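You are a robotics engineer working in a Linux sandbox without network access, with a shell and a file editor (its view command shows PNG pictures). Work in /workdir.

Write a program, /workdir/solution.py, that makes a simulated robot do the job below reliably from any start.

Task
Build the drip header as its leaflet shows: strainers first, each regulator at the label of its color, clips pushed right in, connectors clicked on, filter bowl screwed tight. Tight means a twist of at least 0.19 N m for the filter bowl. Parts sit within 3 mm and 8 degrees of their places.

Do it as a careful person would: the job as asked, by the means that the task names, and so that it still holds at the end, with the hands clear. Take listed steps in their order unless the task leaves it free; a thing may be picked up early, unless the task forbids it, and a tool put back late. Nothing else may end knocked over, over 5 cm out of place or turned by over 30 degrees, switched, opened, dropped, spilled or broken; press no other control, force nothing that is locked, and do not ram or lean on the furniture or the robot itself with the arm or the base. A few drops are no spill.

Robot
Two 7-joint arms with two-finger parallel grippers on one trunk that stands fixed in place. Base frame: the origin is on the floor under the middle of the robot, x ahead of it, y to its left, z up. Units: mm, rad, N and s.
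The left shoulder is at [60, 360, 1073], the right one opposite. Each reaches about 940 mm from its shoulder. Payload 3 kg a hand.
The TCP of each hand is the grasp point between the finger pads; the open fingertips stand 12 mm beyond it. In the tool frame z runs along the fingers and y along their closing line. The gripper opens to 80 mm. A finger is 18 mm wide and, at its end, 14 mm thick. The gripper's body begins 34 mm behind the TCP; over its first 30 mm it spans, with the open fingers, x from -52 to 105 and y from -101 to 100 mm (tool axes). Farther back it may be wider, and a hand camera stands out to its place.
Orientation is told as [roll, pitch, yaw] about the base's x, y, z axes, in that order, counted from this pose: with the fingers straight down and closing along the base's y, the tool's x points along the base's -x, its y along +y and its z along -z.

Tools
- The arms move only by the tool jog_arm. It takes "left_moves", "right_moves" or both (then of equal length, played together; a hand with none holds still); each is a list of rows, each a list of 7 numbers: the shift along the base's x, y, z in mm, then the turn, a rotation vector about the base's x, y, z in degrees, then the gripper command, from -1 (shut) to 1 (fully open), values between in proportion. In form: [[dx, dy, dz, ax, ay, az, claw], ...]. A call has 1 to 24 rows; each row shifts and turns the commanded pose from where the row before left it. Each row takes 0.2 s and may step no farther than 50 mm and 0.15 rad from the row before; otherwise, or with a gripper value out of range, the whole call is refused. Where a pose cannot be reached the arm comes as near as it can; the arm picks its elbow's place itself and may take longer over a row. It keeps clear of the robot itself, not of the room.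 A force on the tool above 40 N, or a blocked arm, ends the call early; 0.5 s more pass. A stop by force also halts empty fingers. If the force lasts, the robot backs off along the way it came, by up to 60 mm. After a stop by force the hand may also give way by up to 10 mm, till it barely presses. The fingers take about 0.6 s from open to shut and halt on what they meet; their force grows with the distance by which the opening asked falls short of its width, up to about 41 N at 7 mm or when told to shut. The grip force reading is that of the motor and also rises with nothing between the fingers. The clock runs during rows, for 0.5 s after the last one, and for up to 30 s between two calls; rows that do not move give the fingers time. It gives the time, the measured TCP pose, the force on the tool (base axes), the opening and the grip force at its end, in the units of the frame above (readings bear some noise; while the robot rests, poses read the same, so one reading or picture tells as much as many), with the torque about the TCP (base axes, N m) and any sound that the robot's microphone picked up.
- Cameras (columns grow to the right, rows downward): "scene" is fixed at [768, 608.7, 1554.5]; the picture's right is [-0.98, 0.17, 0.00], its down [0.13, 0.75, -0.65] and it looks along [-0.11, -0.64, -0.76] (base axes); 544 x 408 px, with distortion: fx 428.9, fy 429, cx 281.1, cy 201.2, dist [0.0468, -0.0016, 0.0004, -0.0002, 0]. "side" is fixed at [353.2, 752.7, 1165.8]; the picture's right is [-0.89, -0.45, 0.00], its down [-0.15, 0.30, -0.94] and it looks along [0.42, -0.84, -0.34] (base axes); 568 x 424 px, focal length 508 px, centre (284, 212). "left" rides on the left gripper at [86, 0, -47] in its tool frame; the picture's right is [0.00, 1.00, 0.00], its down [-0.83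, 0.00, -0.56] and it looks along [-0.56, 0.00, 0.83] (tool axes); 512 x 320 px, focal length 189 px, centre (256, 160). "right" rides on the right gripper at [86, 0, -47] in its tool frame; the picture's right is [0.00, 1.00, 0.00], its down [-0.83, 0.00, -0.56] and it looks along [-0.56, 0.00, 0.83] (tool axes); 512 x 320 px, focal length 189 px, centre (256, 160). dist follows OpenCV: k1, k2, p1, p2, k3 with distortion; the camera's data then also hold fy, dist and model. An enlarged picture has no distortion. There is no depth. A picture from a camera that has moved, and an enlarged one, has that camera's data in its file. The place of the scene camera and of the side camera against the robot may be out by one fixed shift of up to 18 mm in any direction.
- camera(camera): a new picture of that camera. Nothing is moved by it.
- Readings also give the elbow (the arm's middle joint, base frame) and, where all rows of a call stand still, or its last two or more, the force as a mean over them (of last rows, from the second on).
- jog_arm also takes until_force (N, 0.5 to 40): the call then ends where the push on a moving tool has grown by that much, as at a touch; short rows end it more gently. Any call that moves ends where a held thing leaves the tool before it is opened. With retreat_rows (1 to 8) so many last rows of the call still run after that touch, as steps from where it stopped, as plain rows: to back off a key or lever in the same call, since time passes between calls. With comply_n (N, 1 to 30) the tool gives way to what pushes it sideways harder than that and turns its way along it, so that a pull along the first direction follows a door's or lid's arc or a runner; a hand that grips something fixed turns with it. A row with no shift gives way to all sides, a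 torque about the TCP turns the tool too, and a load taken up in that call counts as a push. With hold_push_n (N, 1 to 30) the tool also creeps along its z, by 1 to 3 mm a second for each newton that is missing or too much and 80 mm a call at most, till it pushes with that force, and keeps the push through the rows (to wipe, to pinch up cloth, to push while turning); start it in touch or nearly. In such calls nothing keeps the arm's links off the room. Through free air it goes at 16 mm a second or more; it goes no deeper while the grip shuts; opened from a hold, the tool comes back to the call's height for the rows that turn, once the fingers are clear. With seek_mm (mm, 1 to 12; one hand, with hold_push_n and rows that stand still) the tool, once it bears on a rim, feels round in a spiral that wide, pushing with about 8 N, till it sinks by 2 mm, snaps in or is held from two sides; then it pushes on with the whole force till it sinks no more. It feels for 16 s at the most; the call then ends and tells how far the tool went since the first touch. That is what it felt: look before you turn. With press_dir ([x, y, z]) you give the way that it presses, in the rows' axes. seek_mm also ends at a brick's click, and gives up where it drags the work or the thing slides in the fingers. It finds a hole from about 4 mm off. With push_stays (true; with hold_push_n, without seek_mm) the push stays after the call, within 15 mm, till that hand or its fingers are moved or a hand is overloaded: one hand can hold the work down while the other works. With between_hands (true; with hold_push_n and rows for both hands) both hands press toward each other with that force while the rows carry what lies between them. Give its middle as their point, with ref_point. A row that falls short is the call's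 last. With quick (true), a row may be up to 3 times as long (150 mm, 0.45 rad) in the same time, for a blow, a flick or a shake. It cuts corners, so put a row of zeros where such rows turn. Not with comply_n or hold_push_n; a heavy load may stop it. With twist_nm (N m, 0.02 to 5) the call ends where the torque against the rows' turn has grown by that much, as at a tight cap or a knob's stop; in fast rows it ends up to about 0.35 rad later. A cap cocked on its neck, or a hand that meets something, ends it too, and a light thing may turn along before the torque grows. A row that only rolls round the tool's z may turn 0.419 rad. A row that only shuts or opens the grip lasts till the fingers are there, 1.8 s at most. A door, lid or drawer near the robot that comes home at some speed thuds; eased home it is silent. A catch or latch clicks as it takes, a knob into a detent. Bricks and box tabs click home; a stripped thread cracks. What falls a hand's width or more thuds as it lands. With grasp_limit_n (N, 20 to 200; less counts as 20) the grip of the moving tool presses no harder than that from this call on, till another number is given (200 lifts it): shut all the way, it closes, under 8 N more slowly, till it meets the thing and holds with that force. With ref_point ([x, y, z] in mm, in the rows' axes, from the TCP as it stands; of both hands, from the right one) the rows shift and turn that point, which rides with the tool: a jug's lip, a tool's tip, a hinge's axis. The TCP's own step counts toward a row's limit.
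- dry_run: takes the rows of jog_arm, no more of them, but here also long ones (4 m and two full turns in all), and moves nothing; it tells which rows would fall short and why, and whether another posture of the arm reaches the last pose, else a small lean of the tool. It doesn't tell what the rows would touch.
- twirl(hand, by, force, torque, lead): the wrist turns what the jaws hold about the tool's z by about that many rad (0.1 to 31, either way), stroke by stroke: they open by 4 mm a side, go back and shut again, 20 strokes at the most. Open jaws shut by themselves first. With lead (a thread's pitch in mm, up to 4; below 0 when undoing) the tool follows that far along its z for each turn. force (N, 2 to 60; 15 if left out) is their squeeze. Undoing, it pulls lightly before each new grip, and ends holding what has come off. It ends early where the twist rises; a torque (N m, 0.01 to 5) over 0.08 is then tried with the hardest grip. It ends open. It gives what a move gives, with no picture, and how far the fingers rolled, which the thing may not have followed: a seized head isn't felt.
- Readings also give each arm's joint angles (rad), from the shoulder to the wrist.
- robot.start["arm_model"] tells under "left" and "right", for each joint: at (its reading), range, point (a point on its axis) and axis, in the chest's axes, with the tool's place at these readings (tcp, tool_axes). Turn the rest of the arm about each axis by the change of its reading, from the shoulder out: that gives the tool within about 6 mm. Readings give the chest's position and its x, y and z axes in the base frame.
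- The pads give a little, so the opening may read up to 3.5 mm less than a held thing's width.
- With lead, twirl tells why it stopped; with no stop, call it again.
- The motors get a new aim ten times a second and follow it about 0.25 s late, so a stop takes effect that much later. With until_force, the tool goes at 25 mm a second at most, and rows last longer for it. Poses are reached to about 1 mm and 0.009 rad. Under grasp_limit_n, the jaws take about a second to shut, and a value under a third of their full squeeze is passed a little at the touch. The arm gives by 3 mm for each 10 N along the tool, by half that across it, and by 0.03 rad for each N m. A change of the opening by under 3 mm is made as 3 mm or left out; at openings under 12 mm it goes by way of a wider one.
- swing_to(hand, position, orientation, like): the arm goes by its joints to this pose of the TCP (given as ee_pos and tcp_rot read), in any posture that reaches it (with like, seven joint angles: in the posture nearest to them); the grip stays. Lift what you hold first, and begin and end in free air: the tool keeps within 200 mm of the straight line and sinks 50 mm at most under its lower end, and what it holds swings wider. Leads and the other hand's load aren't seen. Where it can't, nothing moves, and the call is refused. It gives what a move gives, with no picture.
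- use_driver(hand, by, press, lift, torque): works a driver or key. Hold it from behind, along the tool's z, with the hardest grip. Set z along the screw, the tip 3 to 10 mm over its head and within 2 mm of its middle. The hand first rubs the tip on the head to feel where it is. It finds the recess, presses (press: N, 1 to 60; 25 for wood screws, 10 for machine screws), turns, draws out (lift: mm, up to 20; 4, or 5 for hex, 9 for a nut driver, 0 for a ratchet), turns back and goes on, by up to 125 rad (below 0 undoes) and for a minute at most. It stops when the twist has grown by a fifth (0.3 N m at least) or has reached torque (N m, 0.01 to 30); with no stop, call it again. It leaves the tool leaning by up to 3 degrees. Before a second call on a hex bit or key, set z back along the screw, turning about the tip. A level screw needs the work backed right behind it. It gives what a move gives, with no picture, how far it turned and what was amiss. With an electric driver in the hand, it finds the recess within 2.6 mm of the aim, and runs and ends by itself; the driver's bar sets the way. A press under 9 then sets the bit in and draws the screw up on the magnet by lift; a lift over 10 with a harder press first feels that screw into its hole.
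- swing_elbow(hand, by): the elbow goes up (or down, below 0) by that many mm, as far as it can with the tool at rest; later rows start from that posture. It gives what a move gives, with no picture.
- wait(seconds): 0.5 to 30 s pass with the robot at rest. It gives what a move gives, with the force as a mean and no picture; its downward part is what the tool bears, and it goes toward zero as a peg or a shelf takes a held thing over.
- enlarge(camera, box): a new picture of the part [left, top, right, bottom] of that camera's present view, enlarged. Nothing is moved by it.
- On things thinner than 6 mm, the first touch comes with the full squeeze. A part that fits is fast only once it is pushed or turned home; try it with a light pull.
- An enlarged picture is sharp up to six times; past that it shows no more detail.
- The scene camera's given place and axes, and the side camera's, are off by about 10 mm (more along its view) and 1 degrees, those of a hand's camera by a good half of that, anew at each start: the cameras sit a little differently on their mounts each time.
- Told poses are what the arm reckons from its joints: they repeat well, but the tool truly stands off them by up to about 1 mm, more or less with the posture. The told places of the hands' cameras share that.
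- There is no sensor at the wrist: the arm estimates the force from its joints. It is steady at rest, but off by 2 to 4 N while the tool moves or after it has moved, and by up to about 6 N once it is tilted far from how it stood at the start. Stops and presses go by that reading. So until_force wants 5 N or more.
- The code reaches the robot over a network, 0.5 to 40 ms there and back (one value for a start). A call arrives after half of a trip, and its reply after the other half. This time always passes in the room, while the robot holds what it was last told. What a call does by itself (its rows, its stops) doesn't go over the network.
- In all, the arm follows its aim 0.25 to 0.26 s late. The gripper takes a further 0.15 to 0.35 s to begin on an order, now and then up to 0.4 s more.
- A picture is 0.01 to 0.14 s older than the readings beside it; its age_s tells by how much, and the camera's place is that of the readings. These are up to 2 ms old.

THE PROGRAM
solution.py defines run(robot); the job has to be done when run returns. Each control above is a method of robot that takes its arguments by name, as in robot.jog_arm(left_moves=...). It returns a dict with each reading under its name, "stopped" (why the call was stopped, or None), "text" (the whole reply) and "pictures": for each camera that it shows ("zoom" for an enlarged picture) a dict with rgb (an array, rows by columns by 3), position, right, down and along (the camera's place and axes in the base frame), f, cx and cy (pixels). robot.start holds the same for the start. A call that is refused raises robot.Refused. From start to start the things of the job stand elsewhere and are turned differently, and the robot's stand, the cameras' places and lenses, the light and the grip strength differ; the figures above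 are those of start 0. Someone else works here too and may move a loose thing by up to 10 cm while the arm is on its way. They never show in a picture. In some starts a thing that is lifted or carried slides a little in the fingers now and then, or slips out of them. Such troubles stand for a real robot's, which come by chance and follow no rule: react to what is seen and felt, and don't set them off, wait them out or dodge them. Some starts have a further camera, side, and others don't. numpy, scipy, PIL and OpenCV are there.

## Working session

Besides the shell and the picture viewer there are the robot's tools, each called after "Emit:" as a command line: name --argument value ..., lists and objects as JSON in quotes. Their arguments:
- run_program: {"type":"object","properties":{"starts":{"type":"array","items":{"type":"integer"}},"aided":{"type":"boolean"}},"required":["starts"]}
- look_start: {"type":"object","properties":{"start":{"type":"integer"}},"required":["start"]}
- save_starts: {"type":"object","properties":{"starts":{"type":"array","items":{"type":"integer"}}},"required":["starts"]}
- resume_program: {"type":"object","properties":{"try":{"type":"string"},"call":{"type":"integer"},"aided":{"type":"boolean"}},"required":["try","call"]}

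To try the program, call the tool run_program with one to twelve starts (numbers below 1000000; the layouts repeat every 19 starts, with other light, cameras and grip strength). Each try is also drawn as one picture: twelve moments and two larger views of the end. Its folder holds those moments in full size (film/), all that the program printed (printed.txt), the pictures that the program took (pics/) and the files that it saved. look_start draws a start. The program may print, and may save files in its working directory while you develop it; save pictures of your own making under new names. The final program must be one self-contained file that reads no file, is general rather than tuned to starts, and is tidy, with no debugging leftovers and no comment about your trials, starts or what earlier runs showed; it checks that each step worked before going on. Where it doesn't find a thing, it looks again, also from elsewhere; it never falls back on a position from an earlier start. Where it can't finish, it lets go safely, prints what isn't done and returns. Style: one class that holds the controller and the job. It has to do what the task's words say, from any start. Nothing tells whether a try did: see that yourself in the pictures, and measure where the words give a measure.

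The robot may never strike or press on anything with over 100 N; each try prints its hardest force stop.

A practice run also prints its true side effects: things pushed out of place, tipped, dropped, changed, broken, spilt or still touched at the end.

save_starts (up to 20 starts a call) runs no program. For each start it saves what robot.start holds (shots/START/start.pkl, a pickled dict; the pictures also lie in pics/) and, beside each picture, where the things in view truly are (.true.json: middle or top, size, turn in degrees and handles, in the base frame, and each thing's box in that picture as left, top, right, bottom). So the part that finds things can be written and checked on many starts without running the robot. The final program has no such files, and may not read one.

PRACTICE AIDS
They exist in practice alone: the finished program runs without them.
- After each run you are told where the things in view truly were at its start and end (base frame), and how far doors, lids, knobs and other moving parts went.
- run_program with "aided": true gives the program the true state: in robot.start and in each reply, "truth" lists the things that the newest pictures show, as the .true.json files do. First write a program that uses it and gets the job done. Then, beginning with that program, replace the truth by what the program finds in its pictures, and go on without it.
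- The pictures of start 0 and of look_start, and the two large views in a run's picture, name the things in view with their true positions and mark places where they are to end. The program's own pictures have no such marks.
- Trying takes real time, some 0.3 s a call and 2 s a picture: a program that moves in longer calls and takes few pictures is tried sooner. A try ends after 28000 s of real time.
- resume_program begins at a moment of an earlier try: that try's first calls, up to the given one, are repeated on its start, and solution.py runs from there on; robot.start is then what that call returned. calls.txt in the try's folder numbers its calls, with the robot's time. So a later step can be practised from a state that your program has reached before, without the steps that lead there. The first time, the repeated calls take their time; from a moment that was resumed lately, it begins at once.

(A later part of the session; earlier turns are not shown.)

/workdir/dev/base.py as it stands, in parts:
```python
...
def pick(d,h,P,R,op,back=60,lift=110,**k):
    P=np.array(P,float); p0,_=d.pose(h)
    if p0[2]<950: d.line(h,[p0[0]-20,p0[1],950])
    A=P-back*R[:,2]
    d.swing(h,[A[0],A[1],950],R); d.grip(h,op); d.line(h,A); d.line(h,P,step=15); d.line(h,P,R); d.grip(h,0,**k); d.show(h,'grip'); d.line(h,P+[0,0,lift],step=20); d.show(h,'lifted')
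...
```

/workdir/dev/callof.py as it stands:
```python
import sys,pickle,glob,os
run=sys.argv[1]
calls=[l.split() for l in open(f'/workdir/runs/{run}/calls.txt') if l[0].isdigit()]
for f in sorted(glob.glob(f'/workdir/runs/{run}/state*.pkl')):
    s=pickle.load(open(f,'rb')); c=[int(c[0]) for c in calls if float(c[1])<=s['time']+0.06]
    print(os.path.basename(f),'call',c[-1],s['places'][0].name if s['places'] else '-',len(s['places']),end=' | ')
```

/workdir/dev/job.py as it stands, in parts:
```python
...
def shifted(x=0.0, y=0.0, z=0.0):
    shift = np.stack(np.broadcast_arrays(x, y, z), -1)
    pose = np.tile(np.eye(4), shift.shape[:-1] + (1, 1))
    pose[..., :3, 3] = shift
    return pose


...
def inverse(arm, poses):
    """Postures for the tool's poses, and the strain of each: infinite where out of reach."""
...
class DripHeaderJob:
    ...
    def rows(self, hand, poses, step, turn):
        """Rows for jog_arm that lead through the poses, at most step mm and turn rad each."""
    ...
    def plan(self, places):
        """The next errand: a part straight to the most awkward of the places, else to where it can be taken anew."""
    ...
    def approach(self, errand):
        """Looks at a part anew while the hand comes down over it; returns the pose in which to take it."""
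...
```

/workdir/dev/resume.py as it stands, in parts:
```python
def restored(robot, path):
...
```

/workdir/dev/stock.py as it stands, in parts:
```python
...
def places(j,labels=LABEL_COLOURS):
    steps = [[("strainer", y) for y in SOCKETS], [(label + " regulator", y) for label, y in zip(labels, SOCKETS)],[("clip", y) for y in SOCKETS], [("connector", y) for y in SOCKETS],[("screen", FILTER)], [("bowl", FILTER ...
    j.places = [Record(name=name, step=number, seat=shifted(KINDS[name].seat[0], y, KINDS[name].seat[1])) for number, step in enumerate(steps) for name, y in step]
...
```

```bash
cd /workdir && cat src/p5_room.py src/p8_dev.py; cat dev/ship.sh dev/build.sh dev/brief.sh; ls dev runs
```

```text
# ---------------------------------------------------------------- room for the hands

MAP_ORIGIN, MAP_SIZE = np.array([350, -750]), (850, 1500)


def relief(terrain, things):
    """The height of the bench and all that stands on it, in cells of a millimetre."""
    layer = np.zeros_like(terrain)
    pieces = [placed(each.pose, piece.corners) for each in things for piece in each.body.pieces]
    for corners in sorted(pieces, key=lambda corners: corners[:, 2].max()):
        fill(layer, (corners[:, :2] - MAP_ORIGIN)[:, ::-1], 0, corners[:, 2].max())
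    return np.maximum(terrain, layer)


def widened(heights, margin):
    outline = cv2.MORPH_ELLIPSE if margin < 10 else cv2.MORPH_RECT
    return cv2.dilate(heights, cv2.getStructuringElement(outline, (2 * margin + 1,) * 2))


def overlap(heights, poses, points):
    """For each pose: how deep the deepest of the points lies in a relief."""
    frames = np.float32(shifted(*-MAP_ORIGIN) @ poses)[:, :3]
    x, y, z = np.einsum("nij,jp->inp", frames, np.float32(np.c_[points, np.ones(len(points))].T), optimize=True)
    cells = x.astype(np.int32) * MAP_SIZE[1] + y.astype(np.int32)
    return (heights.take(cells, mode="clip") - z).max(-1)


def chart(views, bench):
    """Where the views show bare bench, and a terrain that rises steeply over whatever stands behind that."""
    x, y = np.meshgrid(*(np.arange(0, size, 5) + start for size, start in zip(MAP_SIZE, MAP_ORIGIN)), indexing="ij")
    points = np.stack([x, y, np.full(x.shape, bench)], -1)
    votes = sum(sampled(view.bare, *project(view, points)[::2]) for view in views)
    bare = cv2.morphologyEx(np.uint8(votes > 0), cv2.MORPH_CLOSE, np.ones((3, 3))) > 0
    depths = np.cumsum(np.cumsum(~bare & (np.cumsum(bare, 0) > 20), 0) > 0, 0)
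    rises = cv2.dilate(np.float32(np.minimum(10 * depths + 20 * (depths > 0), 290)), np.ones((1, 13)))
    return tuple(np.kron(cells, np.ones((5, 5))).astype(np.float32) for cells in (bare, bench + rises))


def spins(body, poses):
    """For each pose, the poses that a part cannot be told from; the first has a level y axis."""
    if not body.round:
        return poses[:, None]
    level = np.degrees(np.arctan2(poses[:, 2, 1], poses[:, 2, 0])) * (np.abs(poses[:, 2, 2]) < 0.995)
    return poses[:, None] @ turned("z", (level[:, None] + np.arange(0, 360, 10)).ravel()).reshape(-1, 36, 4, 4)


def crowding(reliefs, tools, grip):
    """The cost of the hand's nearness to things, from reliefs of growing margin; infinite in the first."""
    points, shut = hand_points(grip.opening), hand_points(grip.width, fingers_only=True)
    costs = np.where(overlap(reliefs[0], tools, np.r_[shut, points[::29]]) < -0.8, 0, np.inf)
    touching = np.flatnonzero(costs == 0)
    for heights, cost in zip(reliefs[::-1], (1, 4, np.inf)):
        touching = touching[overlap(heights, tools[touching], points) > -0.8]
        costs[touching] = cost
    return costs


def cheapest(holds, count):
    """Which grips are among the cheapest of those that will do."""
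    costs = holds[0].min((0, 1))
    return np.isfinite(costs) & (costs <= np.sort(costs)[count - 1])


def levelled(part, tool):
    """The tool's pose, turned about a lying round part's axis till the fingers are level."""
    axis = part.pose[:3, 2]
    if not part.body.round or abs(axis @ tool[:3, 1]) > 0.5 or abs(axis[2]) > 0.8:
        return tool
    return nudged(tool, np.r_[0, 0, 0, -axis * tool[2, 1] / np.cross(axis, tool[:3, 1])[2]], part.pose[:3, 3])


import pickle, time
DUMP = True


def log(*words):
    np.set_printoptions(precision=2, suppress=True, linewidth=250)
    text = " ".join(str(round(float(w), 2) if isinstance(w, (float, np.floating)) else w) for w in words)
    with open("log.txt", "a") as f:
        f.write(text + "\n")


def dump(tag, name, pose, views, others, count=[0]):
    if DUMP:
        count[0] += 1
        pickle.dump(dict(tag=tag, name=name, pose=pose, others=[(getattr(o, "name", name), o.pose) for o in others],
                         views=[dict(hand=v.hand, tool=v.tool, mount=v.camera.mount, tint=v.camera.tint, f=v.f, centre=v.centre,
                                     png=cv2.imencode(".jpg", v.rgb, [1, 97, cv2.IMWRITE_JPEG_SAMPLING_FACTOR, cv2.IMWRITE_JPEG_SAMPLING_FACTOR_444])[1],
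                                     hand_poses=[h.pose for h in v.own_hand]) for v in views]), open(f"dump{count[0]:03d}.pkl", "wb"))


def save(j):
    t = j.readings["time"]
    pickle.dump(dict(time=t, fixed=[(f.name, f.pose) for f in j.fixed], loose=[(f.name, f.pose) for f in j.loose], headers=j.headers,
                     cameras=j.cameras, arms={h: {k: v for k, v in vars(a).items() if k in ("zero", "limits", "tool", "points", "axes")} for h, a in j.arms.items()},
                     places=j.places, bare=np.uint8(j.bare[::5, ::5]), terrain=np.float32(j.terrain[::5, ::5] - j.bench).astype(np.float16),
                     unparked=j.unparked, openings=j.openings), open(f"state{int(t):04d}.pkl", "wb"))
sh /workdir/dev/build.sh; cp /workdir/dev/job.py /workdir/solution.py; python3 -c "import ast;ast.parse(open('/workdir/solution.py').read())"
cat /workdir/src/p[1-9]_*.py > /workdir/dev/job.py
# usage: brief.sh run  : errands, drops, setbacks and the stock of the part at hand
awk '/^ERRAND/{k=$4; if($5=="regulator")k=$4" "$5; print substr($0,1,75)} /^DROP|^SETBACK|^  stop|^ slid/{print substr($0,1,170)} k!="" && index($0,k" ")==1{print "   "substr($0,1,170)}' /workdir/runs/$1*/log.txt
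dev:
__pycache__
base.py
brief.sh
build.sh
cal_A_left.pkl
cal_A_right.pkl
cal_B_left.pkl
cal_B_right.pkl
callof.py
drops.py
dumps.py
exp.sh
fit1.py
geo.py
job.py
off.py
pics.py
plans.py
py
rect.py
resid.py
resume.py
seated.py
shapefit.py
ship.sh
show.py
stock.py

runs:
002_start0
003_start0
004_start0
005_start0
006_start0
007_start0
008_start0
009_start0
010_start0
011_start0
012_start0
013_start0
014_start0
015_start6
016_start0
016_start1
016_start2
016_start3
016_start4
016_start5
016_start6
016_start7
016_start8
016_start9
017_start10
017_start11
017_start12
017_start13
017_start14
017_start15
017_start16
017_start17
017_start18
018_start2
019_start19
019_start26
019_start27
019_start32
019_start34
019_start36
020_start19
021_start36
022_start20
022_start24
022_start28
022_start31
022_start33
022_start53
023_start53
024_start53
025_start28
026_start28
027_start28
028_start29
028_start39
028_start43
028_start45
028_start52
028_start72
029_start21
029_start22
029_start23
029_start25
029_start30
029_start35
029_start37
029_start50
```

```bash
cd /workdir && sh dev/brief.sh 029_start37 | tail -60; cat dev/dumps.py dev/resume.py dev/exp.sh; cat /tmp/t.py
```

```text
ERRAND 451.8 insert blue regulator right 0.04 -195.0 26 [ 726.85 -433.94  7
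ERRAND 499.1 insert clip right 0.86 -195.0 11.6 [ 606.73 -104.86  756.35] [
SETBACK 506.6 the clip is not where it was
   clip 4 [661. -38. 750.] 1.00 0.79/0.77 [631.  59. 750.] 1.00 0.72/0.67 [ 637. -195.  747.] 1.00 0.74/0.58 [ 677. -141.  749.] 1.00 0.79/0.53
ERRAND 570.7 insert clip right 0.79 -195.0 11.6 [ 663.29 -123.77  756.35] [
ERRAND 616.3 insert clip left 0.72 0.0 11.6 [640.47 -46.02 758.39] [ 0.66  
SETBACK 768.6 the clip does not go into its place
   clip 3 [710. 229. 748.] 1.00 0.74/0.65 [631.  59. 750.] 1.00 0.74/0.62 [ 637. -195.  748.] 1.00 0.74/0.58
ERRAND 856.5 insert clip left 0.45 0.0 11.6 [720.78 248.1  756.35] [-0.35 -
ERRAND 929.7 insert clip left 1.27 -65.0 11.6 [651.66  51.47 758.6 ] [-0.32
ERRAND 971.9 insert clip right 5.26 -130.0 11.6 [ 659.28 -198.2   756.35] [
ERRAND 1017.5 insert connector right 1.2 0.0 26.9 [ 657.95 -473.29  756.5 ]
ERRAND 1061.2 insert connector right 1.35 -65.0 26.9 [ 596.05 -361.2   756.
ERRAND 1105.4 insert connector right 1.52 -130.0 26.9 [ 570.43 -524.96  756
ERRAND 1145.5 insert connector right 5.29 -195.0 26.9 [ 670.02 -308.35  756
ERRAND 1183.0 insert screen left 0.02 90.0 29.5 [634.76 196.4  784.55] [-0.
ERRAND 1226.6 set_down bowl left 7.61 [648.62 132.98 765.35] 51.5 [884.5  1
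SETBACK 1232.4 the left arm fell short
   bowl 1 [900. 157. 766.] 0.00 0.51/0.62
ERRAND 1294.5 set_down bowl left 7.6 [648.62 132.98 765.35] 51.5 [884.36 17
SETBACK 1317.8 the left arm fell short
   bowl 1 [900. 157. 766.] 0.00 0.50/0.73
ERRAND 1378.4 set_down bowl left 7.6 [648.62 132.98 765.35] 51.5 [883.89 17
SETBACK 1396.2 the left arm fell short
   bowl 1 [900. 157. 765.] 0.00 0.48/0.70
ERRAND 1457.3 set_down bowl left 7.6 [648.62 132.98 765.35] 51.5 [884.3  17
SETBACK 1477.0 the left arm fell short
   bowl 1 [900. 157. 765.] 0.00 0.54/0.67
ERRAND 1538.3 set_down bowl left 7.6 [648.62 132.98 765.35] 51.5 [884.69 17
SETBACK 1560.8 the left arm fell short
   bowl 1 [900. 157. 765.] 0.00 0.52/0.72
ERRAND 1621.5 set_down bowl left 7.6 [648.62 132.98 765.35] 51.5 [884.37 18
SETBACK 1640.9 the left arm fell short
   bowl 1 [900. 157. 766.] 0.00 0.48/0.69
ERRAND 1701.8 set_down bowl left 7.6 [648.62 132.98 765.35] 51.5 [884.27 17
SETBACK 1722.8 the left arm fell short
   bowl 1 [900. 157. 766.] 0.00 0.53/0.60
ERRAND 1784.0 set_down bowl left 7.6 [648.62 132.98 765.35] 51.5 [884.27 18
SETBACK 1802.5 the left arm fell short
   bowl 1 [900. 157. 766.] 0.00 0.49/0.71
ERRAND 1865.2 set_down bowl left 7.59 [648.62 132.98 765.35] 51.5 [883.82 1
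SETBACK 1885.3 the left arm fell short
   bowl 1 [900. 157. 765.] 0.00 0.48/0.68
ERRAND 1948.6 set_down bowl left 7.61 [648.62 132.98 765.35] 51.5 [884.84 1
SETBACK 1966.6 the left arm fell short
   bowl 1 [901. 157. 765.] 0.00 0.53/0.64
ERRAND 2029.8 set_down bowl left 7.61 [648.62 132.98 765.35] 51.5 [884.92 1
SETBACK 2051.2 the left arm fell short
   bowl 1 [899. 157. 766.] 0.00 0.51/0.70
ERRAND 2111.5 set_down bowl left 7.59 [648.62 132.98 765.35] 51.5 [883.79 1
SETBACK 2134.5 the left arm fell short
   bowl 1 [900. 156. 766.] 0.00 0.47/0.67
ERRAND 2195.5 set_down bowl left 7.6 [648.62 132.98 765.35] 51.5 [884.23 17
SETBACK 2217.0 the left arm fell short
   bowl 1 [900. 157. 766.] 0.00 0.48/0.62
ERRAND 2279.5 set_down bowl left 7.61 [648.62 132.98 765.35] 51.5 [884.72 1
SETBACK 2304.2 the left arm fell short
   bowl 1 [900. 157. 766.] 0.00 0.51/0.74
ERRAND 2365.0 set_down bowl left 7.6 [648.62 132.98 765.35] 51.5 [884.12 18
SETBACK 2385.8 the left arm fell short
from off import *
import glob
def body_of(n):
    return header_shape(LABEL_COLOURS) if n=='header' else RACK if n=='rack' else KINDS[n].body
_B={}
def B(n):
    if n not in _B: _B[n]=body_of(n)
    return _B[n]
def mkview(d):
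    v=Record(hand=d['hand'],tool=d['tool'],camera=Record(mount=d['mount'],tint=d['tint']),f=d['f'],centre=d['centre'])
    v.rgb=cv2.imdecode(d['png'],1); v.smooth=cv2.GaussianBlur(v.rgb.astype(np.float32),(0,0),.7)
    v.own_hand=[Record(body=b,pose=p) for b,p in zip((FINGER,FINGER,PALM),d['hand_poses'])]
    v.open=~np.any([silhouette(v,e.body.pieces,e.pose,1) for e in v.own_hand],0)
    return v
def dumps(runs,tag=None,name=None,evidence=False):
    for f in sorted(sum([glob.glob(f'/workdir/runs/{r}*/dump*.pkl') for r in runs.split(',')],[])):
        d=pickle.load(open(f,'rb'))
        if (tag and d['tag']!=tag) or (name and name not in d['name']): continue
        r=Record(file=f,tag=d['tag'],name=d['name'],pose=d['pose'],body=B(d['name']),views=[mkview(v) for v in d['views']],others=[Record(name=n,body=B(n),pose=p) for n,p in d['others']],raw=d)
        if evidence:
            for v in r.views: v.evidence=colour_evidence(v)
        yield r
def crop(v,body,P,k=3,size=130,overlay=True):
    im=draw(v,[(body,P)] if overlay else [],k); c=project(v,middle(body,P)[None])[0][0]*k
    im=np.pad(im,((size*k,)*2,(size*k,)*2,(0,0))); x,y=np.clip(c,0,FILM*k).astype(int)
    return im[y:y+2*size*k,x:x+2*size*k]


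def restored(robot, path):
    s = pickle.load(open(path, "rb"))
    start = dict(pickle.load(open("/workdir/shots/0/start.pkl", "rb")))
    j = DripHeaderJob(Record(start=start))
    j.robot, j.readings = robot, dict(robot.start)
    for h, a in s["arms"].items():
        arm = j.arms[h]
        vars(arm).update(a)
        arm.keys = pose_keys(forward(arm, arm.postures)[0])
        arm.handicaps = np.float32(0.5 * (arm.keys ** 2).sum(1) + 0.06 * arm.postures[:, 4] ** 2)
    j.fixed = [Record(name=n, pose=p, body=header_shape(LABEL_COLOURS)) if n == "header" else Record(name=n, pose=p, body=RACK) if n == "rack" else thing(n, p) for n, p in s["fixed"]]
    j.loose = [thing(n, p) for n, p in s["loose"]]
    j.header, j.headers, j.cameras, j.places = j.fixed[0], s["headers"], s["cameras"], s["places"]
    j.bench = j.header.pose[2, 3]
    j.bare = np.kron(s["bare"], np.ones((5, 5))).astype(np.float32)
    j.terrain = (np.kron(s["terrain"].astype(np.float32), np.ones((5, 5))) + j.bench).astype(np.float32)
    j.unparked, j.openings, j.surveyed = s["unparked"], s["openings"], True
    return j
# usage: exp.sh experiment.py  (solution.py = job + loader + experiment)
sh /workdir/dev/build.sh; cat /workdir/dev/job.py /workdir/dev/resume.py $1 > /workdir/solution.py
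from dumps import *
from multiprocessing import Pool
name=sys.argv[1]
R=[d for d in dumps(sys.argv[2],'held',name)]
first=[];last=None
for d in R:
    k=(d.file[:-7],int(d.file[-7:-4]))
    if not(last and last[0]==k[0] and last[1]==k[1]-1): first.append(d); d.n=0
    else: first[-1].n+=1
    last=k
R=first
def one(i):
    d=R[i]; v=d.views[0]; axes=v.tool[:3,:3].T
    play=np.block([[np.diag([2, 0.5, 2]) @ axes, np.zeros((3, 3))],[np.zeros((3, 3)), np.diag(np.radians([0.5, 4, 0.5])) @ axes]])
    F=[fit_edges(d.body,d.pose,[v],play*np.r_[.3,1,.3,1,.1,1][:,None],(2.5,1.5,1,.7,.4),d.others),fit_edges(d.body,d.pose,[v],play,(2.5,1.5,1,.7,.7,.4),d.others),fit_held(d.body,d.pose,v,d.others)]
    return f"{d.file[14:25]} {d.file[-7:-4]} n={d.n} tilt {np.degrees(np.arccos(-v.tool[2,2])):.0f} look {abs((inverted(eye(v))@d.pose)[2,2]):.2f}"+''.join(f" | {(inverted(d.pose)@P)[:3,3].round(1)} {np.degrees(axes@difference(d.pose,P)[1])[1]:5.1f} {e:.2f}" for P,e in F)
with Pool(2) as p: print('\n'.join(p.map(one,range(len(R)))))
```

```bash
cd /workdir && grep -n "bowl" runs/029_start37/log.txt | head -8; grep -n -A6 "ERRAND 1226" runs/029_start37/log.txt | cut -c1-260; ls runs/029_start37 | grep -v dump; python3 dev/callof.py 029_start37 | tail -20; sed -n 1,5p runs/029_start37/calls.txt
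```

```text
10:bowl 1 [900. 157. 765.] 0.00 0.48/0.68
99:bowl 1 [900. 157. 767.] 0.00 0.53/0.65
177:bowl 1 [900. 157. 766.] 0.00 0.51/0.65
269:ERRAND 1226.6 set_down bowl left 7.61 [648.62 132.98 765.35] 51.5 [884.5  179.73 765.35] [ 0.4  -0.58 -0.71] [ 0.35  0.61 -0.71]
271:bowl 1 [900. 157. 766.] 0.00 0.51/0.62
272:ERRAND 1294.5 set_down bowl left 7.6 [648.62 132.98 765.35] 51.5 [884.36 179.74 765.35] [ 0.4  -0.58 -0.71] [ 0.35  0.61 -0.71]
275:bowl 1 [900. 157. 766.] 0.00 0.50/0.73
276:ERRAND 1378.4 set_down bowl left 7.6 [648.62 132.98 765.35] 51.5 [883.89 179.85 765.35] [ 0.4  -0.58 -0.71] [ 0.35  0.61 -0.71]
269:ERRAND 1226.6 set_down bowl left 7.61 [648.62 132.98 765.35] 51.5 [884.5  179.73 765.35] [ 0.4  -0.58 -0.71] [ 0.35  0.61 -0.71]
270-SETBACK 1232.4 the left arm fell short
271-bowl 1 [900. 157. 766.] 0.00 0.51/0.62
272-ERRAND 1294.5 set_down bowl left 7.6 [648.62 132.98 765.35] 51.5 [884.36 179.74 765.35] [ 0.4  -0.58 -0.71] [ 0.35  0.61 -0.71]
273- hover [0.28 0.59 0.81] [0.02 0.02 0.  ] 0.6 0.97
274-SETBACK 1317.8 the left arm fell short
275-bowl 1 [900. 157. 766.] 0.00 0.50/0.73
calls.txt
film
film.png
log.txt
pics
printed.txt
solution.py
state0116.pkl
state0194.pkl
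state0243.pkl
state0290.pkl
state0323.pkl
state0359.pkl
state0410.pkl
state0451.pkl
state0499.pkl
state0570.pkl
state0616.pkl
state0856.pkl
state0929.pkl
state0971.pkl
state1017.pkl
state1061.pkl
state1105.pkl
state1145.pkl
state1183.pkl
state1226.pkl
state1294.pkl
state1378.pkl
state1457.pkl
state1538.pkl
state1621.pkl
state1701.pkl
state1784.pkl
state1865.pkl
state1948.pkl
state2029.pkl
state2111.pkl
state2195.pkl
state2279.pkl
state2365.pkl
state0116.pkl call 57 strainer 18 | state0194.pkl call 85 strainer 17 | state0243.pkl call 109 strainer 16 | state0290.pkl call 130 strainer 15 | state0323.pkl call 148 green regulator 14 | state0359.pkl call 167 red regulator 13 | state0410.pkl call 192 red regulator 12 | state0451.pkl call 213 blue regulator 11 | state0499.pkl call 237 clip 10 | state0570.pkl call 275 clip 10 | state0616.pkl call 296 clip 9 | state0856.pkl call 427 clip 9 | state0929.pkl call 458 clip 8 | state0971.pkl call 482 clip 7 | state1017.pkl call 507 connector 6 | state1061.pkl call 531 connector 5 | state1105.pkl call 555 connector 4 | state1145.pkl call 577 connector 3 | state1183.pkl call 597 screen 2 | state1226.pkl call 622 bowl 1 | state1294.pkl call 657 bowl 1 | state1378.pkl call 696 bowl 1 | state1457.pkl call 730 bowl 1 | state1538.pkl call 765 bowl 1 | state1621.pkl call 805 bowl 1 | state1701.pkl call 839 bowl 1 | state1784.pkl call 874 bowl 1 | state1865.pkl call 910 bowl 1 | state1948.pkl call 950 bowl 1 | state2029.pkl call 986 bowl 1 | state2111.pkl call 1024 bowl 1 | state2195.pkl call 1064 bowl 1 | state2279.pkl call 1100 bowl 1 | state2365.pkl call 1135 bowl 1 | 1 3.3 s jog_arm
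2 4.8 s jog_arm
3 10.0 s jog_arm
4 10.1 s enlarge
5 15.6 s jog_arm
```

```bash
cd /workdir && sed -n 620,628p runs/029_start37/calls.txt; sed -n 655,668p runs/029_start37/calls.txt; cat > /tmp/e.py <<'EOF'


def run(robot):
    j = restored(robot, "/workdir/runs/029_start37/state1226.pkl")
    orig = j.jog
    def jog(hand, rows, **o):
        r = orig(hand, rows, **o)
        print(hand, len(rows), j.readings[hand + "_ee_pos"], j.readings[hand + "_joint angles"], "\n   ", [l for l in j.readings["text"].split("\n") if not l.startswith(("left_", "right_", "time", "chest"))])
        return r
    j.jog = jog
    e = j.plan([p for p in j.places if p.step == j.places[0].step])
    print(e.hand, e.pick.round(2), inverse(j.arms[e.hand], np.array([e.pick, shifted(z=110) @ e.pick])))
    print(j.arms["left"].limits)
    try:
        j.approach(e)
    except RuntimeError as t:
        print("trouble", t)
    for goal in (shifted(z=110) @ e.pick, e.pick):
        print(robot.dry_run(left_moves=j.rows("left", [goal], 40, 0.14))["text"])
EOF
sh dev/exp.sh /tmp/e.py
```

```text
620 1225.0 s jog_arm
621 1226.6 s jog_arm
622 1226.6 s enlarge
623 1230.2 s jog_arm
624 1230.9 s jog_arm
625 1231.7 s jog_arm
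626 1232.4 s jog_arm
627 1233.6 s jog_arm
628 1238.9 s jog_arm
655 1292.5 s enlarge
656 1294.5 s jog_arm
657 1294.5 s enlarge
658 1306.9 s jog_arm
659 1312.3 s jog_arm
660 1313.8 s jog_arm
661 1314.6 s jog_arm
662 1315.3 s jog_arm
663 1315.3 s enlarge
664 1316.3 s jog_arm
665 1317.0 s jog_arm
666 1317.8 s jog_arm
667 1318.9 s jog_arm
668 1324.3 s jog_arm
```

Emit:
resume_program --try "029_start37" --call 622

```text
start 37: the program ran to its end; ended at 1233 s after 6 calls; force stops 0; side effects: none; picture: runs/030_start37/film.png
truly, at the start (base frame, mm): mesh strainer middle [618.0, 127.0, 769.0], turned 78.0 degrees; green flow regulator middle [899.0, -380.0, 777.0], turned -123.0 degrees; locking clip middle [631.0, 58.0, 749.0], turned 71.0 degrees; mesh strainer middle [667.0, 114.0, 769.0], turned 20.0 degrees; red flow regulator middle [723.0, -368.0, 781.0], turned -90.0 degrees; locking clip middle [661.0, -39.0, 749.0], turned -68.0 degrees; mesh strainer middle [684.0, 171.0, 769.0], turned 158.0 degrees; yellow flow regulator middle [802.0, -315.0, 777.0], turned -167.0 degrees; locking clip middle [623.0, -122.0, 749.0], turned -135.0 degrees; mesh strainer middle [644.0, 285.0, 769.0], turned -133.0 degrees; blue flow regulator middle [723.0, -432.0, 781.0], turned -90.0 degrees; locking clip middle [637.0, -196.0, 749.0], turned 81.0 degrees; filter screen middle [633.0, 197.0, 770.0], turned -44.0 degrees; hose connector middle [666.0, -305.0, 753.0], turned -140.0 degrees; hose connector middle [593.0, -366.0, 753.0], turned -30.0 degrees; hose connector middle [662.0, -472.0, 753.0], turned 95.0 degrees
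truly, at the end (base frame, mm): mesh strainer middle [775.0, -55.0, 813.0], turned -107.0 degrees; green flow regulator middle [775.0, -55.0, 840.0], turned -97.0 degrees; locking clip middle [762.0, -120.0, 825.0], turned -89.0 degrees; mesh strainer middle [776.0, -120.0, 813.0], turned 6.0 degrees; red flow regulator middle [776.0, -120.0, 840.0], turned 56.0 degrees; locking clip middle [763.0, -55.0, 825.0], turned -89.0 degrees; mesh strainer middle [775.0, -184.0, 813.0], turned 131.0 degrees; yellow flow regulator middle [775.0, -185.0, 840.0], turned 116.0 degrees; locking clip middle [763.0, -249.0, 825.0], turned -90.0 degrees; mesh strainer middle [775.0, -250.0, 813.0], turned -171.0 degrees; blue flow regulator middle [775.0, -250.0, 840.0], turned 144.0 degrees; locking clip middle [763.0, -185.0, 825.0], turned -90.0 degrees; filter screen middle [775.0, 34.0, 838.0], turned 137.0 degrees; hose connector middle [775.0, -250.0, 881.0], turned -160.0 degrees; hose connector middle [776.0, -120.0, 881.0], turned -159.0 degrees; hose connector middle [775.0, -55.0, 881.0], turned 80.0 degrees
left [[ 4.0000e-01 -8.2000e-01  4.0000e-01  8.8450e+02]
 [-5.8000e-01 -5.7000e-01 -5.8000e-01  1.7973e+02]
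 [ 7.1000e-01  0.0000e+00 -7.1000e-01  7.6535e+02]
 [ 0.0000e+00  0.0000e+00  0.0000e+00  1.0000e+00]] (array([[-0.05206305,  1.30985134,  0.39918658,  0.99326466,  0.59541332,
         0.46775026,  1.65323696],
       [-0.54956599,  1.62788   ,  1.40634006,  1.13253349, -1.13795705,
         0.69025041, -3.54774   ]]), array([0.27051291,        inf]))
[[-2.86234 -1.72788 -2.86234  0.10472 -2.86234 -0.57596 -3.64774]
 [ 2.86234  1.72788  2.86234  3.03687  2.86234  3.12414  2.07694]]
left 9 [883.3, 178.9, 901.3] [-0.569, 1.723, 1.583, 1.148, -1.346, 0.812, -3.646] 
    ["left joints allow a turn about the tool's z of: [0.0, -6.283]"]
left 2 [882.2, 178.3, 893.7] [-0.574, 1.728, 1.569, 1.159, -1.356, 0.789, -3.646] 
    ['left hand out of reach, approached as far as the arm can: row 1 (row 1: joint 2, 7 at its end (1 is at the shoulder); short by 18.0 mm and 0.035 rad)', "left joints allow a turn about the tool's z of: [0.0, -6.283]"]
left 2 [881.2, 177.9, 890.8] [-0.576, 1.731, 1.564, 1.161, -1.356, 0.784, -3.648] 
    ['left hand out of reach, approached as far as the arm can: row 1 (row 1: joint 2, 7 at its end (1 is at the shoulder); short by 16.0 mm and 0.035 rad)', "left joints allow a turn about the tool's z of: [0.0, -6.283]"]
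left 2 [880.6, 177.7, 887.8] [-0.578, 1.735, 1.56, 1.162, -1.358, 0.78, -3.648] 
    ['left hand out of reach, approached as far as the arm can: row 1 (row 1: joint 2, 7 at its end (1 is at the shoulder); short by 14.0 mm and 0.035 rad)', "left joints allow a turn about the tool's z of: [0.0, -6.283]"]
trouble the left arm fell short
left hand would fall short: row 1 (row 1: joint 2, 7 at its end (1 is at the shoulder); short by 11.0 mm and 0.035 rad; another posture of the arm reaches the last pose)
left hand would fall short: row 1, 2, 3, 4 (row 1: joint 2, 7 at its end (1 is at the shoulder); short by 21.0 mm and 0.017 rad; another posture of the arm reaches the last pose)
```

```bash
cd /workdir && sed -n 1,110p runs/029_start25/log.txt | grep -v "^ base\|^ seated\|^ eased\|^ pushed\|regulator 1\|^connector\|^screen\|^bowl" | cut -c1-230
```

```text
header left 9 [775.66  -4.41 740.4 ] 0.87
header right 9 [775.78  -5.23 740.04] 0.84
('green', 'red', 'yellow', 'blue')
rack [ 755.19 -350.1   740.22] 0.85 0.62
clip 4 [660.  81. 749.] 1.00 0.83/0.90 [ 617. -147.  749.] 1.00 0.85/0.81 [646.  12. 749.] 1.00 0.80/0.82 [683. -77. 749.] 1.00 0.74/0.81
strainer 4 [613. 247. 769.] 1.00 0.69/0.77 [752. 183. 769.] 1.00 0.72/0.73 [675. 201. 769.] 1.00 0.65/0.74 [608. 152. 769.] 1.00 0.62/0.69
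ERRAND 114.6 insert strainer right 0.02 0.0 6.8 [612.93 246.56 795.22] [ 0.39  0.42 -0.82] [ 0.54  0.2  -0.82]
 hover [ 0.41 -0.81  0.15] [-0.  0.  0.] 0.55 0.94
 hover [ 0.44 -0.7  -0.12] [-0.  0.  0.] 0.65 0.95
 grip 5.9 35.8
  stop 163.0 stopped in row 9 (right hand): the held thing left the tool; the commanded pose is now the measured one
SETBACK 163.0 the right arm was stopped: stopped in row 9 (right hand): the held thing left the tool; the commanded pose is now the measured one
clip 4 [660.  81. 748.] 1.00 0.85/0.90 [ 618. -147.  749.] 1.00 0.86/0.89 [631.   9. 749.] 1.00 0.88/0.84 [683. -77. 749.] 1.00 0.75/0.78
strainer 4 [752. 183. 770.] 1.00 0.71/0.70 [608. 152. 769.] 1.00 0.63/0.74 [675. 202. 770.] 1.00 0.65/0.72 [685.  36. 750.] 0.00 0.70/0.36
ERRAND 228.0 insert strainer right 0.02 0.0 6.8 [608.32 152.45 795.22] [ 0.43  0.38 -0.82] [ 0.54  0.2  -0.82]
 hover [ 0.05 -0.93  0.16] [-0.  0.  0.] 0.52 0.92
 hover [ 0.15 -0.95  0.01] [-0.  0. -0.] 0.6 0.96
 grip 5.9 35.8
 grip 5.9 36.1
 held [ 0.96 -0.09 -0.54] [ 0.09 -0.53  0.07] 0.75
ERRAND 289.2 insert strainer left 0.02 -65.0 6.8 [675.48 201.59 795.22] [-0.56  0.14 -0.82] [ 0.5  -0.29 -0.82]
 hover [ 0.04 -0.07  0.33] [-0.  0.  0.] 0.59 0.9
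 hover [ 0.03 -0.01  0.6 ] [-0. -0. -0.] 0.68 0.93
 grip 5.6 35.6
 grip 5.6 36.7
 held [ 0.36 -0.36 -0.46] [-0.21 -0.39 -0.15] 0.8
ERRAND 334.8 insert strainer right 1.59 -195.0 6.8 [751.98 183.22 795.22] [ 0.69  0.13 -0.71] [-0.24  0.66 -0.71]
 hover [ 0.39 -0.9   0.23] [ 0.   -0.01 -0.  ] 0.32 0.96
 hover [ 1.57 -1.08 -0.09] [-0.   -0.02  0.  ] 0.68 0.97
 grip 5.9 35.8
 grip 5.9 35.8
 held [-0.42 -0.13  0.43] [-0.07  0.59  0.07] 0.77
ERRAND 381.9 set_down strainer left 6.99 [695.48 324.84 750.12] 6.8 [659.15  40.74 757.12] [ 0.  0. -1.] [ 0. -0. -1.]
 hover [-12.25   2.83  -1.85] [0.   0.02 0.  ] 0.51 0.95
 hover [-13.21   2.92  -0.55] [ 0.    0.03 -0.  ] 0.54 0.92
SETBACK 403.9 something is in the way of the strainer
clip 4 [683. -77. 749.] 1.00 0.84/0.86 [ 618. -147.  749.] 1.00 0.84/0.86 [631.   9. 749.] 1.00 0.89/0.83 [660.  80. 749.] 1.00 0.82/0.85
strainer 1 [687.  35. 750.] 0.00 0.72/0.42
ERRAND 460.2 set_down strainer left 6.99 [695.48 324.84 750.12] 6.8 [661.2   40.59 757.12] [ 0.  0. -1.] [ 0. -0. -1.]
 hover [-14.05   3.15  -1.77] [0.   0.01 0.01] 0.52 0.94
 hover [-14.74   3.5   -0.78] [0.   0.02 0.01] 0.53 0.93
SETBACK 508.9 something is in the way of the strainer
clip 4 [ 618. -147.  749.] 1.00 0.84/0.91 [683. -77. 749.] 1.00 0.89/0.84 [660.  80. 749.] 1.00 0.78/0.85 [631.   8. 749.] 1.00 0.75/0.85
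strainer 1 [685.  35. 750.] 0.00 0.73/0.30
ERRAND 561.5 set_down strainer left 6.99 [695.48 324.84 750.12] 6.8 [659.34  40.65 757.12] [ 0.  0. -1.] [ 0. -0. -1.]
 hover [-12.32   2.69  -1.79] [0.   0.02 0.  ] 0.52 0.94
 hover [-12.95   2.92  -0.79] [0.01 0.02 0.  ] 0.55 0.93
SETBACK 603.8 something is in the way of the strainer
clip 4 [660.  80. 749.] 1.00 0.85/0.87 [631.   8. 749.] 1.00 0.85/0.86 [ 618. -147.  749.] 1.00 0.85/0.86 [683. -77. 749.] 1.00 0.75/0.85
strainer 1 [684.  36. 751.] 0.00 0.72/0.38
ERRAND 657.3 set_down strainer left 6.99 [695.48 324.84 750.12] 6.8 [658.99  40.81 757.12] [ 0.  0. -1.] [ 0. -0. -1.]
 hover [-12.17   2.93  -1.72] [ 0.    0.01 -0.  ] 0.51 0.93
 hover [-12.8    2.85  -0.87] [-0.    0.02 -0.  ] 0.53 0.93
SETBACK 702.5 something is in the way of the strainer
clip 4 [632.   8. 749.] 1.00 0.88/0.88 [660.  81. 748.] 1.00 0.80/0.89 [ 617. -147.  749.] 1.00 0.85/0.87 [683. -77. 749.] 1.00 0.88/0.84
strainer 1 [686.  35. 750.] 0.00 0.71/0.41
ERRAND 756.0 set_down strainer left 6.99 [695.48 324.84 750.12] 6.8 [660.97  40.6  757.12] [ 0.  0. -1.] [ 0. -0. -1.]
 hover [-14.08   3.25  -1.72] [0.   0.01 0.  ] 0.49 0.94
```

```bash
cd /workdir && cat dev/drops.py dev/pics.py dev/off.py dev/stock.py; ls runs/029_start25/pics | head -5; ls runs/029_start25/pics | wc -l
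```

```text
from plans import *
def settle_pose(j,p,T):
    k=p.kind; rest=max(k.rests,key=lambda r:r[2,2]*T[2,2]+np.sqrt(max(0,1-r[2,2]**2)*max(0,1-T[2,2]**2)) if p.body.round else r[2,:3]@T[2,:3])
    if p.name=='clip' and T[2,2]>0.55: rest=k.rests[0]
    W=yawed(p.body,rest,5); ax=2 if p.body.round else 0
    w=max(W,key=lambda w:w[:3,ax]@T[:3,ax]); c=middle(p.body,T)
    return shifted(c[0],c[1],j.bench)@w
def trial(seed):
    rng=np.random.default_rng(seed); i=seed%19; j=world(i)
    name=NAMES[seed%len(NAMES)]; pl=[q for q in j.places if q.name==name]; pl=pl[rng.integers(len(pl))]
    for q in j.places:
        if q.step<=pl.step and q is not pl:
            j.fixed.append(thing(q.name,j.header.pose@q.seat)); d=next(p for p in j.loose if p.name==q.name); j.loose=[p for p in j.loose if p is not d]
    p=next(p for p in j.loose if p.name==name); k=p.kind
    R=relief(j.terrain,j.others(p)); hx,hy=j.header.pose[:2,3]
    rest=k.rests[rng.integers(1,len(k.rests))] if rng.random()<.85 else k.rests[0]
    for _ in range(1000):
        T=shifted(rng.uniform(560,hx+30),rng.uniform(-450,450),j.bench)@rng.permutation(yawed(p.body,rest,10))[0]
        if overlap(R,T[None],hull_points(p.body))[0]<0.5: break
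    p.pose=T; out=[f'{seed} {name} r{[r is rest for r in k.rests].index(True)} {(middle(p.body,T)-j.header.pose[:3,3]).round()[:2]} {T[:3,2 if p.body.round else 0].round(1)}']; t0=time.time()
    for n in range(7):
        try: e=j.plan([pl])
        except RuntimeError: out.append('FAIL'); break
        out.append(f'{e.deed.__name__}{"" if e.part is p else "("+e.part.name+")"} {e.cost:.0f} w{e.grip.width:.0f}')
        if e.place: break
        if not any(abs(r[2,2]-e.target[2,2])<.01 for r in e.part.kind.rests): out.append(f'tipped {e.target[2,2]:.2f}'); e.part.pose=settle_pose(j,e.part,e.target)
        else: e.part.pose=e.target if e.deed==j.drag else e.drop@inverted(e.grip.pose)
    else: out.append('LOOP')
    return ' | '.join(out)+f' {time.time()-t0:.0f}s'
NAMES=['strainer','red regulator','clip','connector','screen','bowl','clip']
if __name__=='__main__':
  with Pool(2) as p:
    for r in p.imap(trial,range(int(sys.argv[1]),int(sys.argv[2])) if len(sys.argv)==3 else map(int,sys.argv[1:])): print(r,flush=True)
import sys,glob,cv2,numpy as np
from base import montage
run=glob.glob(f'/workdir/runs/{sys.argv[1]}*')[0]
ims=[]
for k in sys.argv[2:]:
    f=glob.glob(f'{run}/pics/{int(k):03d}_*.png')[0]
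    im=cv2.imread(f)[...,::-1].copy(); cv2.putText(im,k,(5,20),0,.7,(255,255,0),2); ims.append(im)
montage(ims,2 if len(ims) in (2,4) else 3,'/tmp/a.png')
import sys,time,pickle,json; sys.path.insert(0,'/workdir/dev')
from job import *
import job
from base import montage
np.set_printoptions(precision=2,suppress=True,linewidth=170)
def load(path):
    cams={h:Record(mount=TOLD_MOUNT.copy(),tint=None) for h in SIDES}
    V=[Record(**v) for v in pickle.load(open(path,'rb'))]
    for v in V:
        v.camera=cams[v.hand]; v.smooth=cv2.GaussianBlur(v.rgb.astype(np.float32),(0,0),.7)
        v.own_hand=[Record(body=FINGER,pose=v.tool@turned('z',a)@shifted(y=40)) for a in(0,180)]+[Record(body=PALM,pose=v.tool)]; v.open=~np.any([silhouette(v,e.body.pieces,e.pose,1) for e in v.own_hand],0)
    for h in cams: cams[h].tint=bench_tint([v for v in V if v.hand==h][:6])
    for v in V: v.evidence=colour_evidence(v)
    return V,cams
PAL=np.array([(110,150,190),(0,255,255),(255,255,255),(0,0,0),(90,90,120),(150,80,40),(240,190,130),(255,255,0),(255,0,0),(0,200,0),(0,0,255)],np.uint8)
def classes(v):
    e=v.evidence[...,:11]; im=PAL[e.argmax(2)]; im[e.max(2)<=0]=(255,0,255); return im
def draw(v,things,k=2):
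    im=cv2.resize(v.rgb,None,fx=k,fy=k,interpolation=cv2.INTER_CUBIC)
    for b,P in things:
        p,_=outline(b,P,v,[]); 
        if len(p):
            for u in project(v,placed(P,p))[0]: cv2.circle(im,tuple(np.round((u*k-.5)*8).astype(int).tolist()),7,(255,0,255),-1,cv2.LINE_AA,3)
    return im
def truth(i):
    T={}
    for c in('scene','side','left','right'):
        import glob
        for f in glob.glob(f'/workdir/shots/{i}/**/*{c}*.true.json',recursive=True):
            d=json.load(open(f)); d=d['things'] if isinstance(d,dict) else d
            for t in d: T[t['name'],tuple(t['centre'])]=t
    return list(T.values())
def calibrated(i):
    V,cams=load(f'/workdir/data/v{i}.pkl'); cal=pickle.load(open('/workdir/data/cal.pkl','rb'))
    for h in cams: cams[h].mount=cal[i,h][1]
    P=cal[i,'left'][0].copy(); P[:3,3]=(P[:3,3]+cal[i,'right'][0][:3,3])/2
    return V,P
# offline stock taking -> data/w{i}.pkl
from off import *
from multiprocessing import Pool
job.log=lambda *a:None
def fake(i):
    st=pickle.load(open(f'/workdir/shots/{i}/start.pkl','rb')); return DripHeaderJob(Record(start=st))
def places(j,labels=LABEL_COLOURS):
    steps = [[("strainer", y) for y in SOCKETS], [(label + " regulator", y) for label, y in zip(labels, SOCKETS)],[("clip", y) for y in SOCKETS], [("connector", y) for y in SOCKETS],[("screen", FILTER)], [("bowl", FILTER)]]
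    j.places = [Record(name=name, step=number, seat=shifted(KINDS[name].seat[0], y, KINDS[name].seat[1])) for number, step in enumerate(steps) for name, y in step]
def one(i):
    L=[]; job.log=lambda *a:L.append(a)
    j=fake(i); V,P=calibrated(i); V=V[:12]; j.header=Record(name='header',body=header_shape(LABEL_COLOURS),pose=P); j.bench=P[2,3]; j.fixed=[j.header]; places(j)
    for v in V: explain(v,j.header)
    for f in find(RACK,[STANDING],1,V,np.full(MAP_SIZE,j.bench),j.fixed,loose=False): j.fixed.append(Record(name='rack',body=RACK,pose=f.pose))
    j.take_stock(V); T=truth(i); e=[]
    for p in j.loose:
        d=min([np.linalg.norm(middle(p.body,p.pose)-t['centre']) for t in T if all(w in t['name'] for w in p.name.split())]+[999]); e.append(round(d) if d<30 else p.name[:4])
    pickle.dump(dict(fixed=[(f.name,f.pose) for f in j.fixed],loose=[(f.name,f.pose) for f in j.loose],bare=j.bare[::5,::5],terrain=j.terrain[::5,::5]),open(f'/workdir/data/w{i}.pkl','wb'))
    return f'{i} {len(j.fixed)} {len(j.loose)} {e} rack {j.fixed[-1].pose[:2,3].round()} '+' '.join(l[0][:5]+w for l in L for w in l[2:] if float(w.split('/')[-1])<0.64)
def world(i):
    j=fake(i); w=pickle.load(open(f'/workdir/data/w{i}.pkl','rb')); places(j)
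    j.fixed=[Record(name=n,pose=p,body=header_shape(LABEL_COLOURS) if n=='header' else RACK) for n,p in w['fixed']]; j.header=j.fixed[0]; j.bench=j.header.pose[2,3]; j.headers={h:j.header.pose for h in SIDES}
    j.loose=[thing(n,j.grounded(thing(n,p))) for n,p in w['loose']]; j.bare,j.terrain=(np.kron(w[k],np.ones((5,5))).astype(np.float32) for k in('bare','terrain')); return j
if __name__=='__main__':
  with Pool(2) as p:
    for r in p.imap(one,[int(a) for a in sys.argv[1:]] or range(19)): print(r)
  ims=[]
  for i in range(19):
    j=world(i); h=relief(j.terrain,j.fixed+j.loose)-j.bench; im=cv2.applyColorMap(np.uint8(np.clip(np.sqrt(np.maximum(h,0))*15,0,255)),cv2.COLORMAP_TURBO)[...,::-1].copy(); im[(j.bare==0)&(h<1)]=0; ims.append(im[::-4,::-4])
  montage(ims,4,'/tmp/a.png')
000_left.json
000_left.png
000_right.json
000_right.png
000_scene.json
604
```

```bash
cd /workdir && ls runs/029_start25/pics | sed -n 1,24p | tr '\n' ' '; ls runs/029_start25/pics | grep zoom | grep png | tr '\n' ' ' | cut -c1-900; echo; cat runs/029_start25/pics/$(ls runs/029_start25/pics | grep zoom | grep json | head -1); grep enlarge runs/029_start25/calls.txt | tr '\n' ';' | cut -c1-1800; cat dev/base.py | head -40
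```

```text
000_left.json 000_left.png 000_right.json 000_right.png 000_scene.json 000_scene.png 000_side.json 000_side.png 005_zoom.json 005_zoom.png 009_zoom.json 009_zoom.png 012_zoom.json 012_zoom.png 014_zoom.json 014_zoom.png 016_zoom.json 016_zoom.png 019_zoom.json 019_zoom.png 024_zoom.json 024_zoom.png 028_zoom.json 028_zoom.png 005_zoom.png 009_zoom.png 012_zoom.png 014_zoom.png 016_zoom.png 019_zoom.png 024_zoom.png 028_zoom.png 031_zoom.png 033_zoom.png 035_zoom.png 038_zoom.png 042_zoom.png 045_zoom.png 047_zoom.png 051_zoom.png 056_zoom.png 062_zoom.png 064_zoom.png 067_zoom.png 070_zoom.png 075_zoom.png 078_zoom.png 080_zoom.png 094_zoom.png 099_zoom.png 1003_zoom.png 1008_zoom.png 1010_zoom.png 1020_zoom.png 1028_zoom.png 1031_zoom.png 1039_zoom.png 103_zoom.png 1047_zoom.png 1052_zoom.png 1054_zoom.png 105_zoom.png 1065_zoom.png 1073_zoom.png 1076_zoom.png 1078_zoom.png 107_zoom.png 1086_zoom.png 1094_zoom.png 1098_zoom.png 1101_zoom.png 1109_zoom.png 110_zoom.png 1117_zoom.png 1122_zoom.png 1124_zoom.png 112_zoom.png 1132_zoom.png 1138_zoom.png 1142_zoom.png 1144_zoom.png 1152_zoom.png 1160_zoom.png 1163_zoom.png 1165_zoom.png 116_zoom.png 1175_zoom.png 1182_zoom.png 119_zoom.png 122_zoom.png 124_zoom.p

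{"position": [630.4, 452.5, 1039.8], "right": [-0.1727, -0.9849, -0.005], "down": [-0.9849, 0.1726, 0.0104], "along": [-0.0093, 0.0067, -0.9999], "f": 257.2, "cx": 256.0, "cy": 217.6, "age_s": 0.023}4 9.9 s enlarge;7 20.2 s enlarge;9 22.0 s enlarge;11 23.9 s enlarge;13 25.7 s enlarge;15 27.4 s enlarge;18 37.9 s enlarge;21 48.2 s enlarge;23 50.1 s enlarge;25 51.9 s enlarge;27 53.7 s enlarge;29 55.5 s enlarge;32 68.6 s enlarge;34 70.9 s enlarge;36 74.2 s enlarge;39 77.5 s enlarge;43 85.3 s enlarge;47 98.2 s enlarge;49 100.5 s enlarge;51 103.8 s enlarge;54 107.0 s enlarge;58 114.6 s enlarge;60 147.6 s enlarge;62 148.9 s enlarge;74 168.9 s enlarge;78 180.8 s enlarge;81 191.2 s enlarge;83 193.2 s enlarge;85 195.3 s enlarge;87 197.1 s enlarge;89 199.2 s enlarge;92 209.8 s enlarge;95 220.2 s enlarge;97 222.1 s enlarge;99 224.1 s enlarge;101 226.0 s enlarge;103 228.1 s enlarge;105 261.3 s enlarge;107 262.7 s enlarge;115 276.3 s enlarge;122 289.2 s enlarge;126 302.6 s enlarge;128 304.0 s enlarge;137 322.1 s enlarge;144 334.8 s enlarge;149 349.6 s enlarge;151 350.9 s enlarge;161 368.7 s enlarge;168 382.0 s enlarge;171 396.2 s enlarge;173 397.6 s enlarge;179 410.3 s enlarge;182 420.8 s enlarge;184 423.4 s enlarge;186 425.3 s enlarge;188 427.9 s enlarge;190 429.8 s enlarge;193 440.7 s enlarge;196 451.2 s enlarge;198 453.5 s enlarge;200 455.6 s enlarge;202 457.5 s enlarge;204 460.2 s enlarge;207 500.2 s enlarge;209 501.6 s enlarge;216 515.3 s enlarge;218 517.3 s enlarge;221 527.5 s enlarge;223 529.3 s enlarge;225 531.2 s enlarge;227 533.0 s enlarge;230 543.6 s enlarge;232 545.5 s enlarge;235 555.7 s enlarge;237 557.7 s enlarge;239 559.6 s enlarge;241 561.5 s enlarge;244 597.5 s enlarge;246 598.8 s enlarge;251 610.2 s enlarge;254 620.6 s enlarge;256 622.6 s enlarge;258 624.6 s enlarge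;260 626.6 s enlarge;262 628.6 s enlarge;265 639.2 s enlarge;268 649.6 s enlarge;270 651.6 s enlarge;272 653.6 s enlarge;274 655.4 s enlarge;276 657.3 s enlarge;279 694.3 s enlarge;283 697.5 s enlar
import numpy as np, pickle, json, glob, cv2
from scipy.spatial.transform import Rotation as Rot
from PIL import Image
np.set_printoptions(precision=2,suppress=True,linewidth=160)
DOWN=np.diag([-1.,1,-1])
def rv(v): return Rot.from_rotvec(v).as_matrix()
def logR(R): return Rot.from_matrix(R).as_rotvec()
def rpy2R(r): return Rot.from_euler('xyz',r).as_matrix()@DOWN
def R2rpy(R): return Rot.from_matrix(R@DOWN.T).as_euler('xyz')
def tool(az,tilt,up=True):
    """fingers lean toward azimuth az by tilt (deg); camera on the upper (far) side if up"""
    a,t=np.radians(az),np.radians(tilt)
    u=np.array([np.cos(a),np.sin(a),0]); z=u*np.sin(t)+np.array([0,0,-np.cos(t)])
    x=u*np.cos(t)+np.array([0,0,np.sin(t)])
    if not up: x=-x
    return np.c_[x,np.cross(z,x),z]
class Kin:
    def __init__(s,start,h):
        m=start['arm_model'][h]; c=np.array(start['chest position'])
        s.q0=np.array(m['at']); s.lim=np.array(m['range']); s.P=np.array(m['point'])+c; s.A=np.array(m['axis']); s.A/=np.linalg.norm(s.A,axis=1)[:,None]
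        s.p=np.array(m['tcp'])+c; s.R=np.array(m['tool_axes']).T
    def fk(s,q):
        R=np.eye(3); t=np.zeros(3); P=[];A=[]
        for i in range(7):
            P.append(R@s.P[i]+t); A.append(R@s.A[i])
            Ri=cv2.Rodrigues(s.A[i]*(q[i]-s.q0[i]))[0]
            t=t+R@(s.P[i]-Ri@s.P[i]); R=R@Ri
        return R@s.p+t,R@s.R,np.array(P),np.array(A)
    def ik(s,p,R,q,it=100):
        q=np.array(q,float)
        for _ in range(it):
            pp,RR,P,A=s.fk(q)
            e=np.r_[(p-pp)/300,cv2.Rodrigues(R@RR.T)[0].ravel()]
            if np.abs(e).max()<1e-3: return q,True
            J=np.r_[np.cross(A,pp-P).T/300,A.T]
            n=np.linalg.norm(e); 
            if n>.4: e*=.4/n
            dq=J.T@np.linalg.solve(J@J.T+1e-3*np.eye(6),e)
            q=np.clip(q+dq,s.lim[:,0]+.03,s.lim[:,1]-.03)
        return q,False
```

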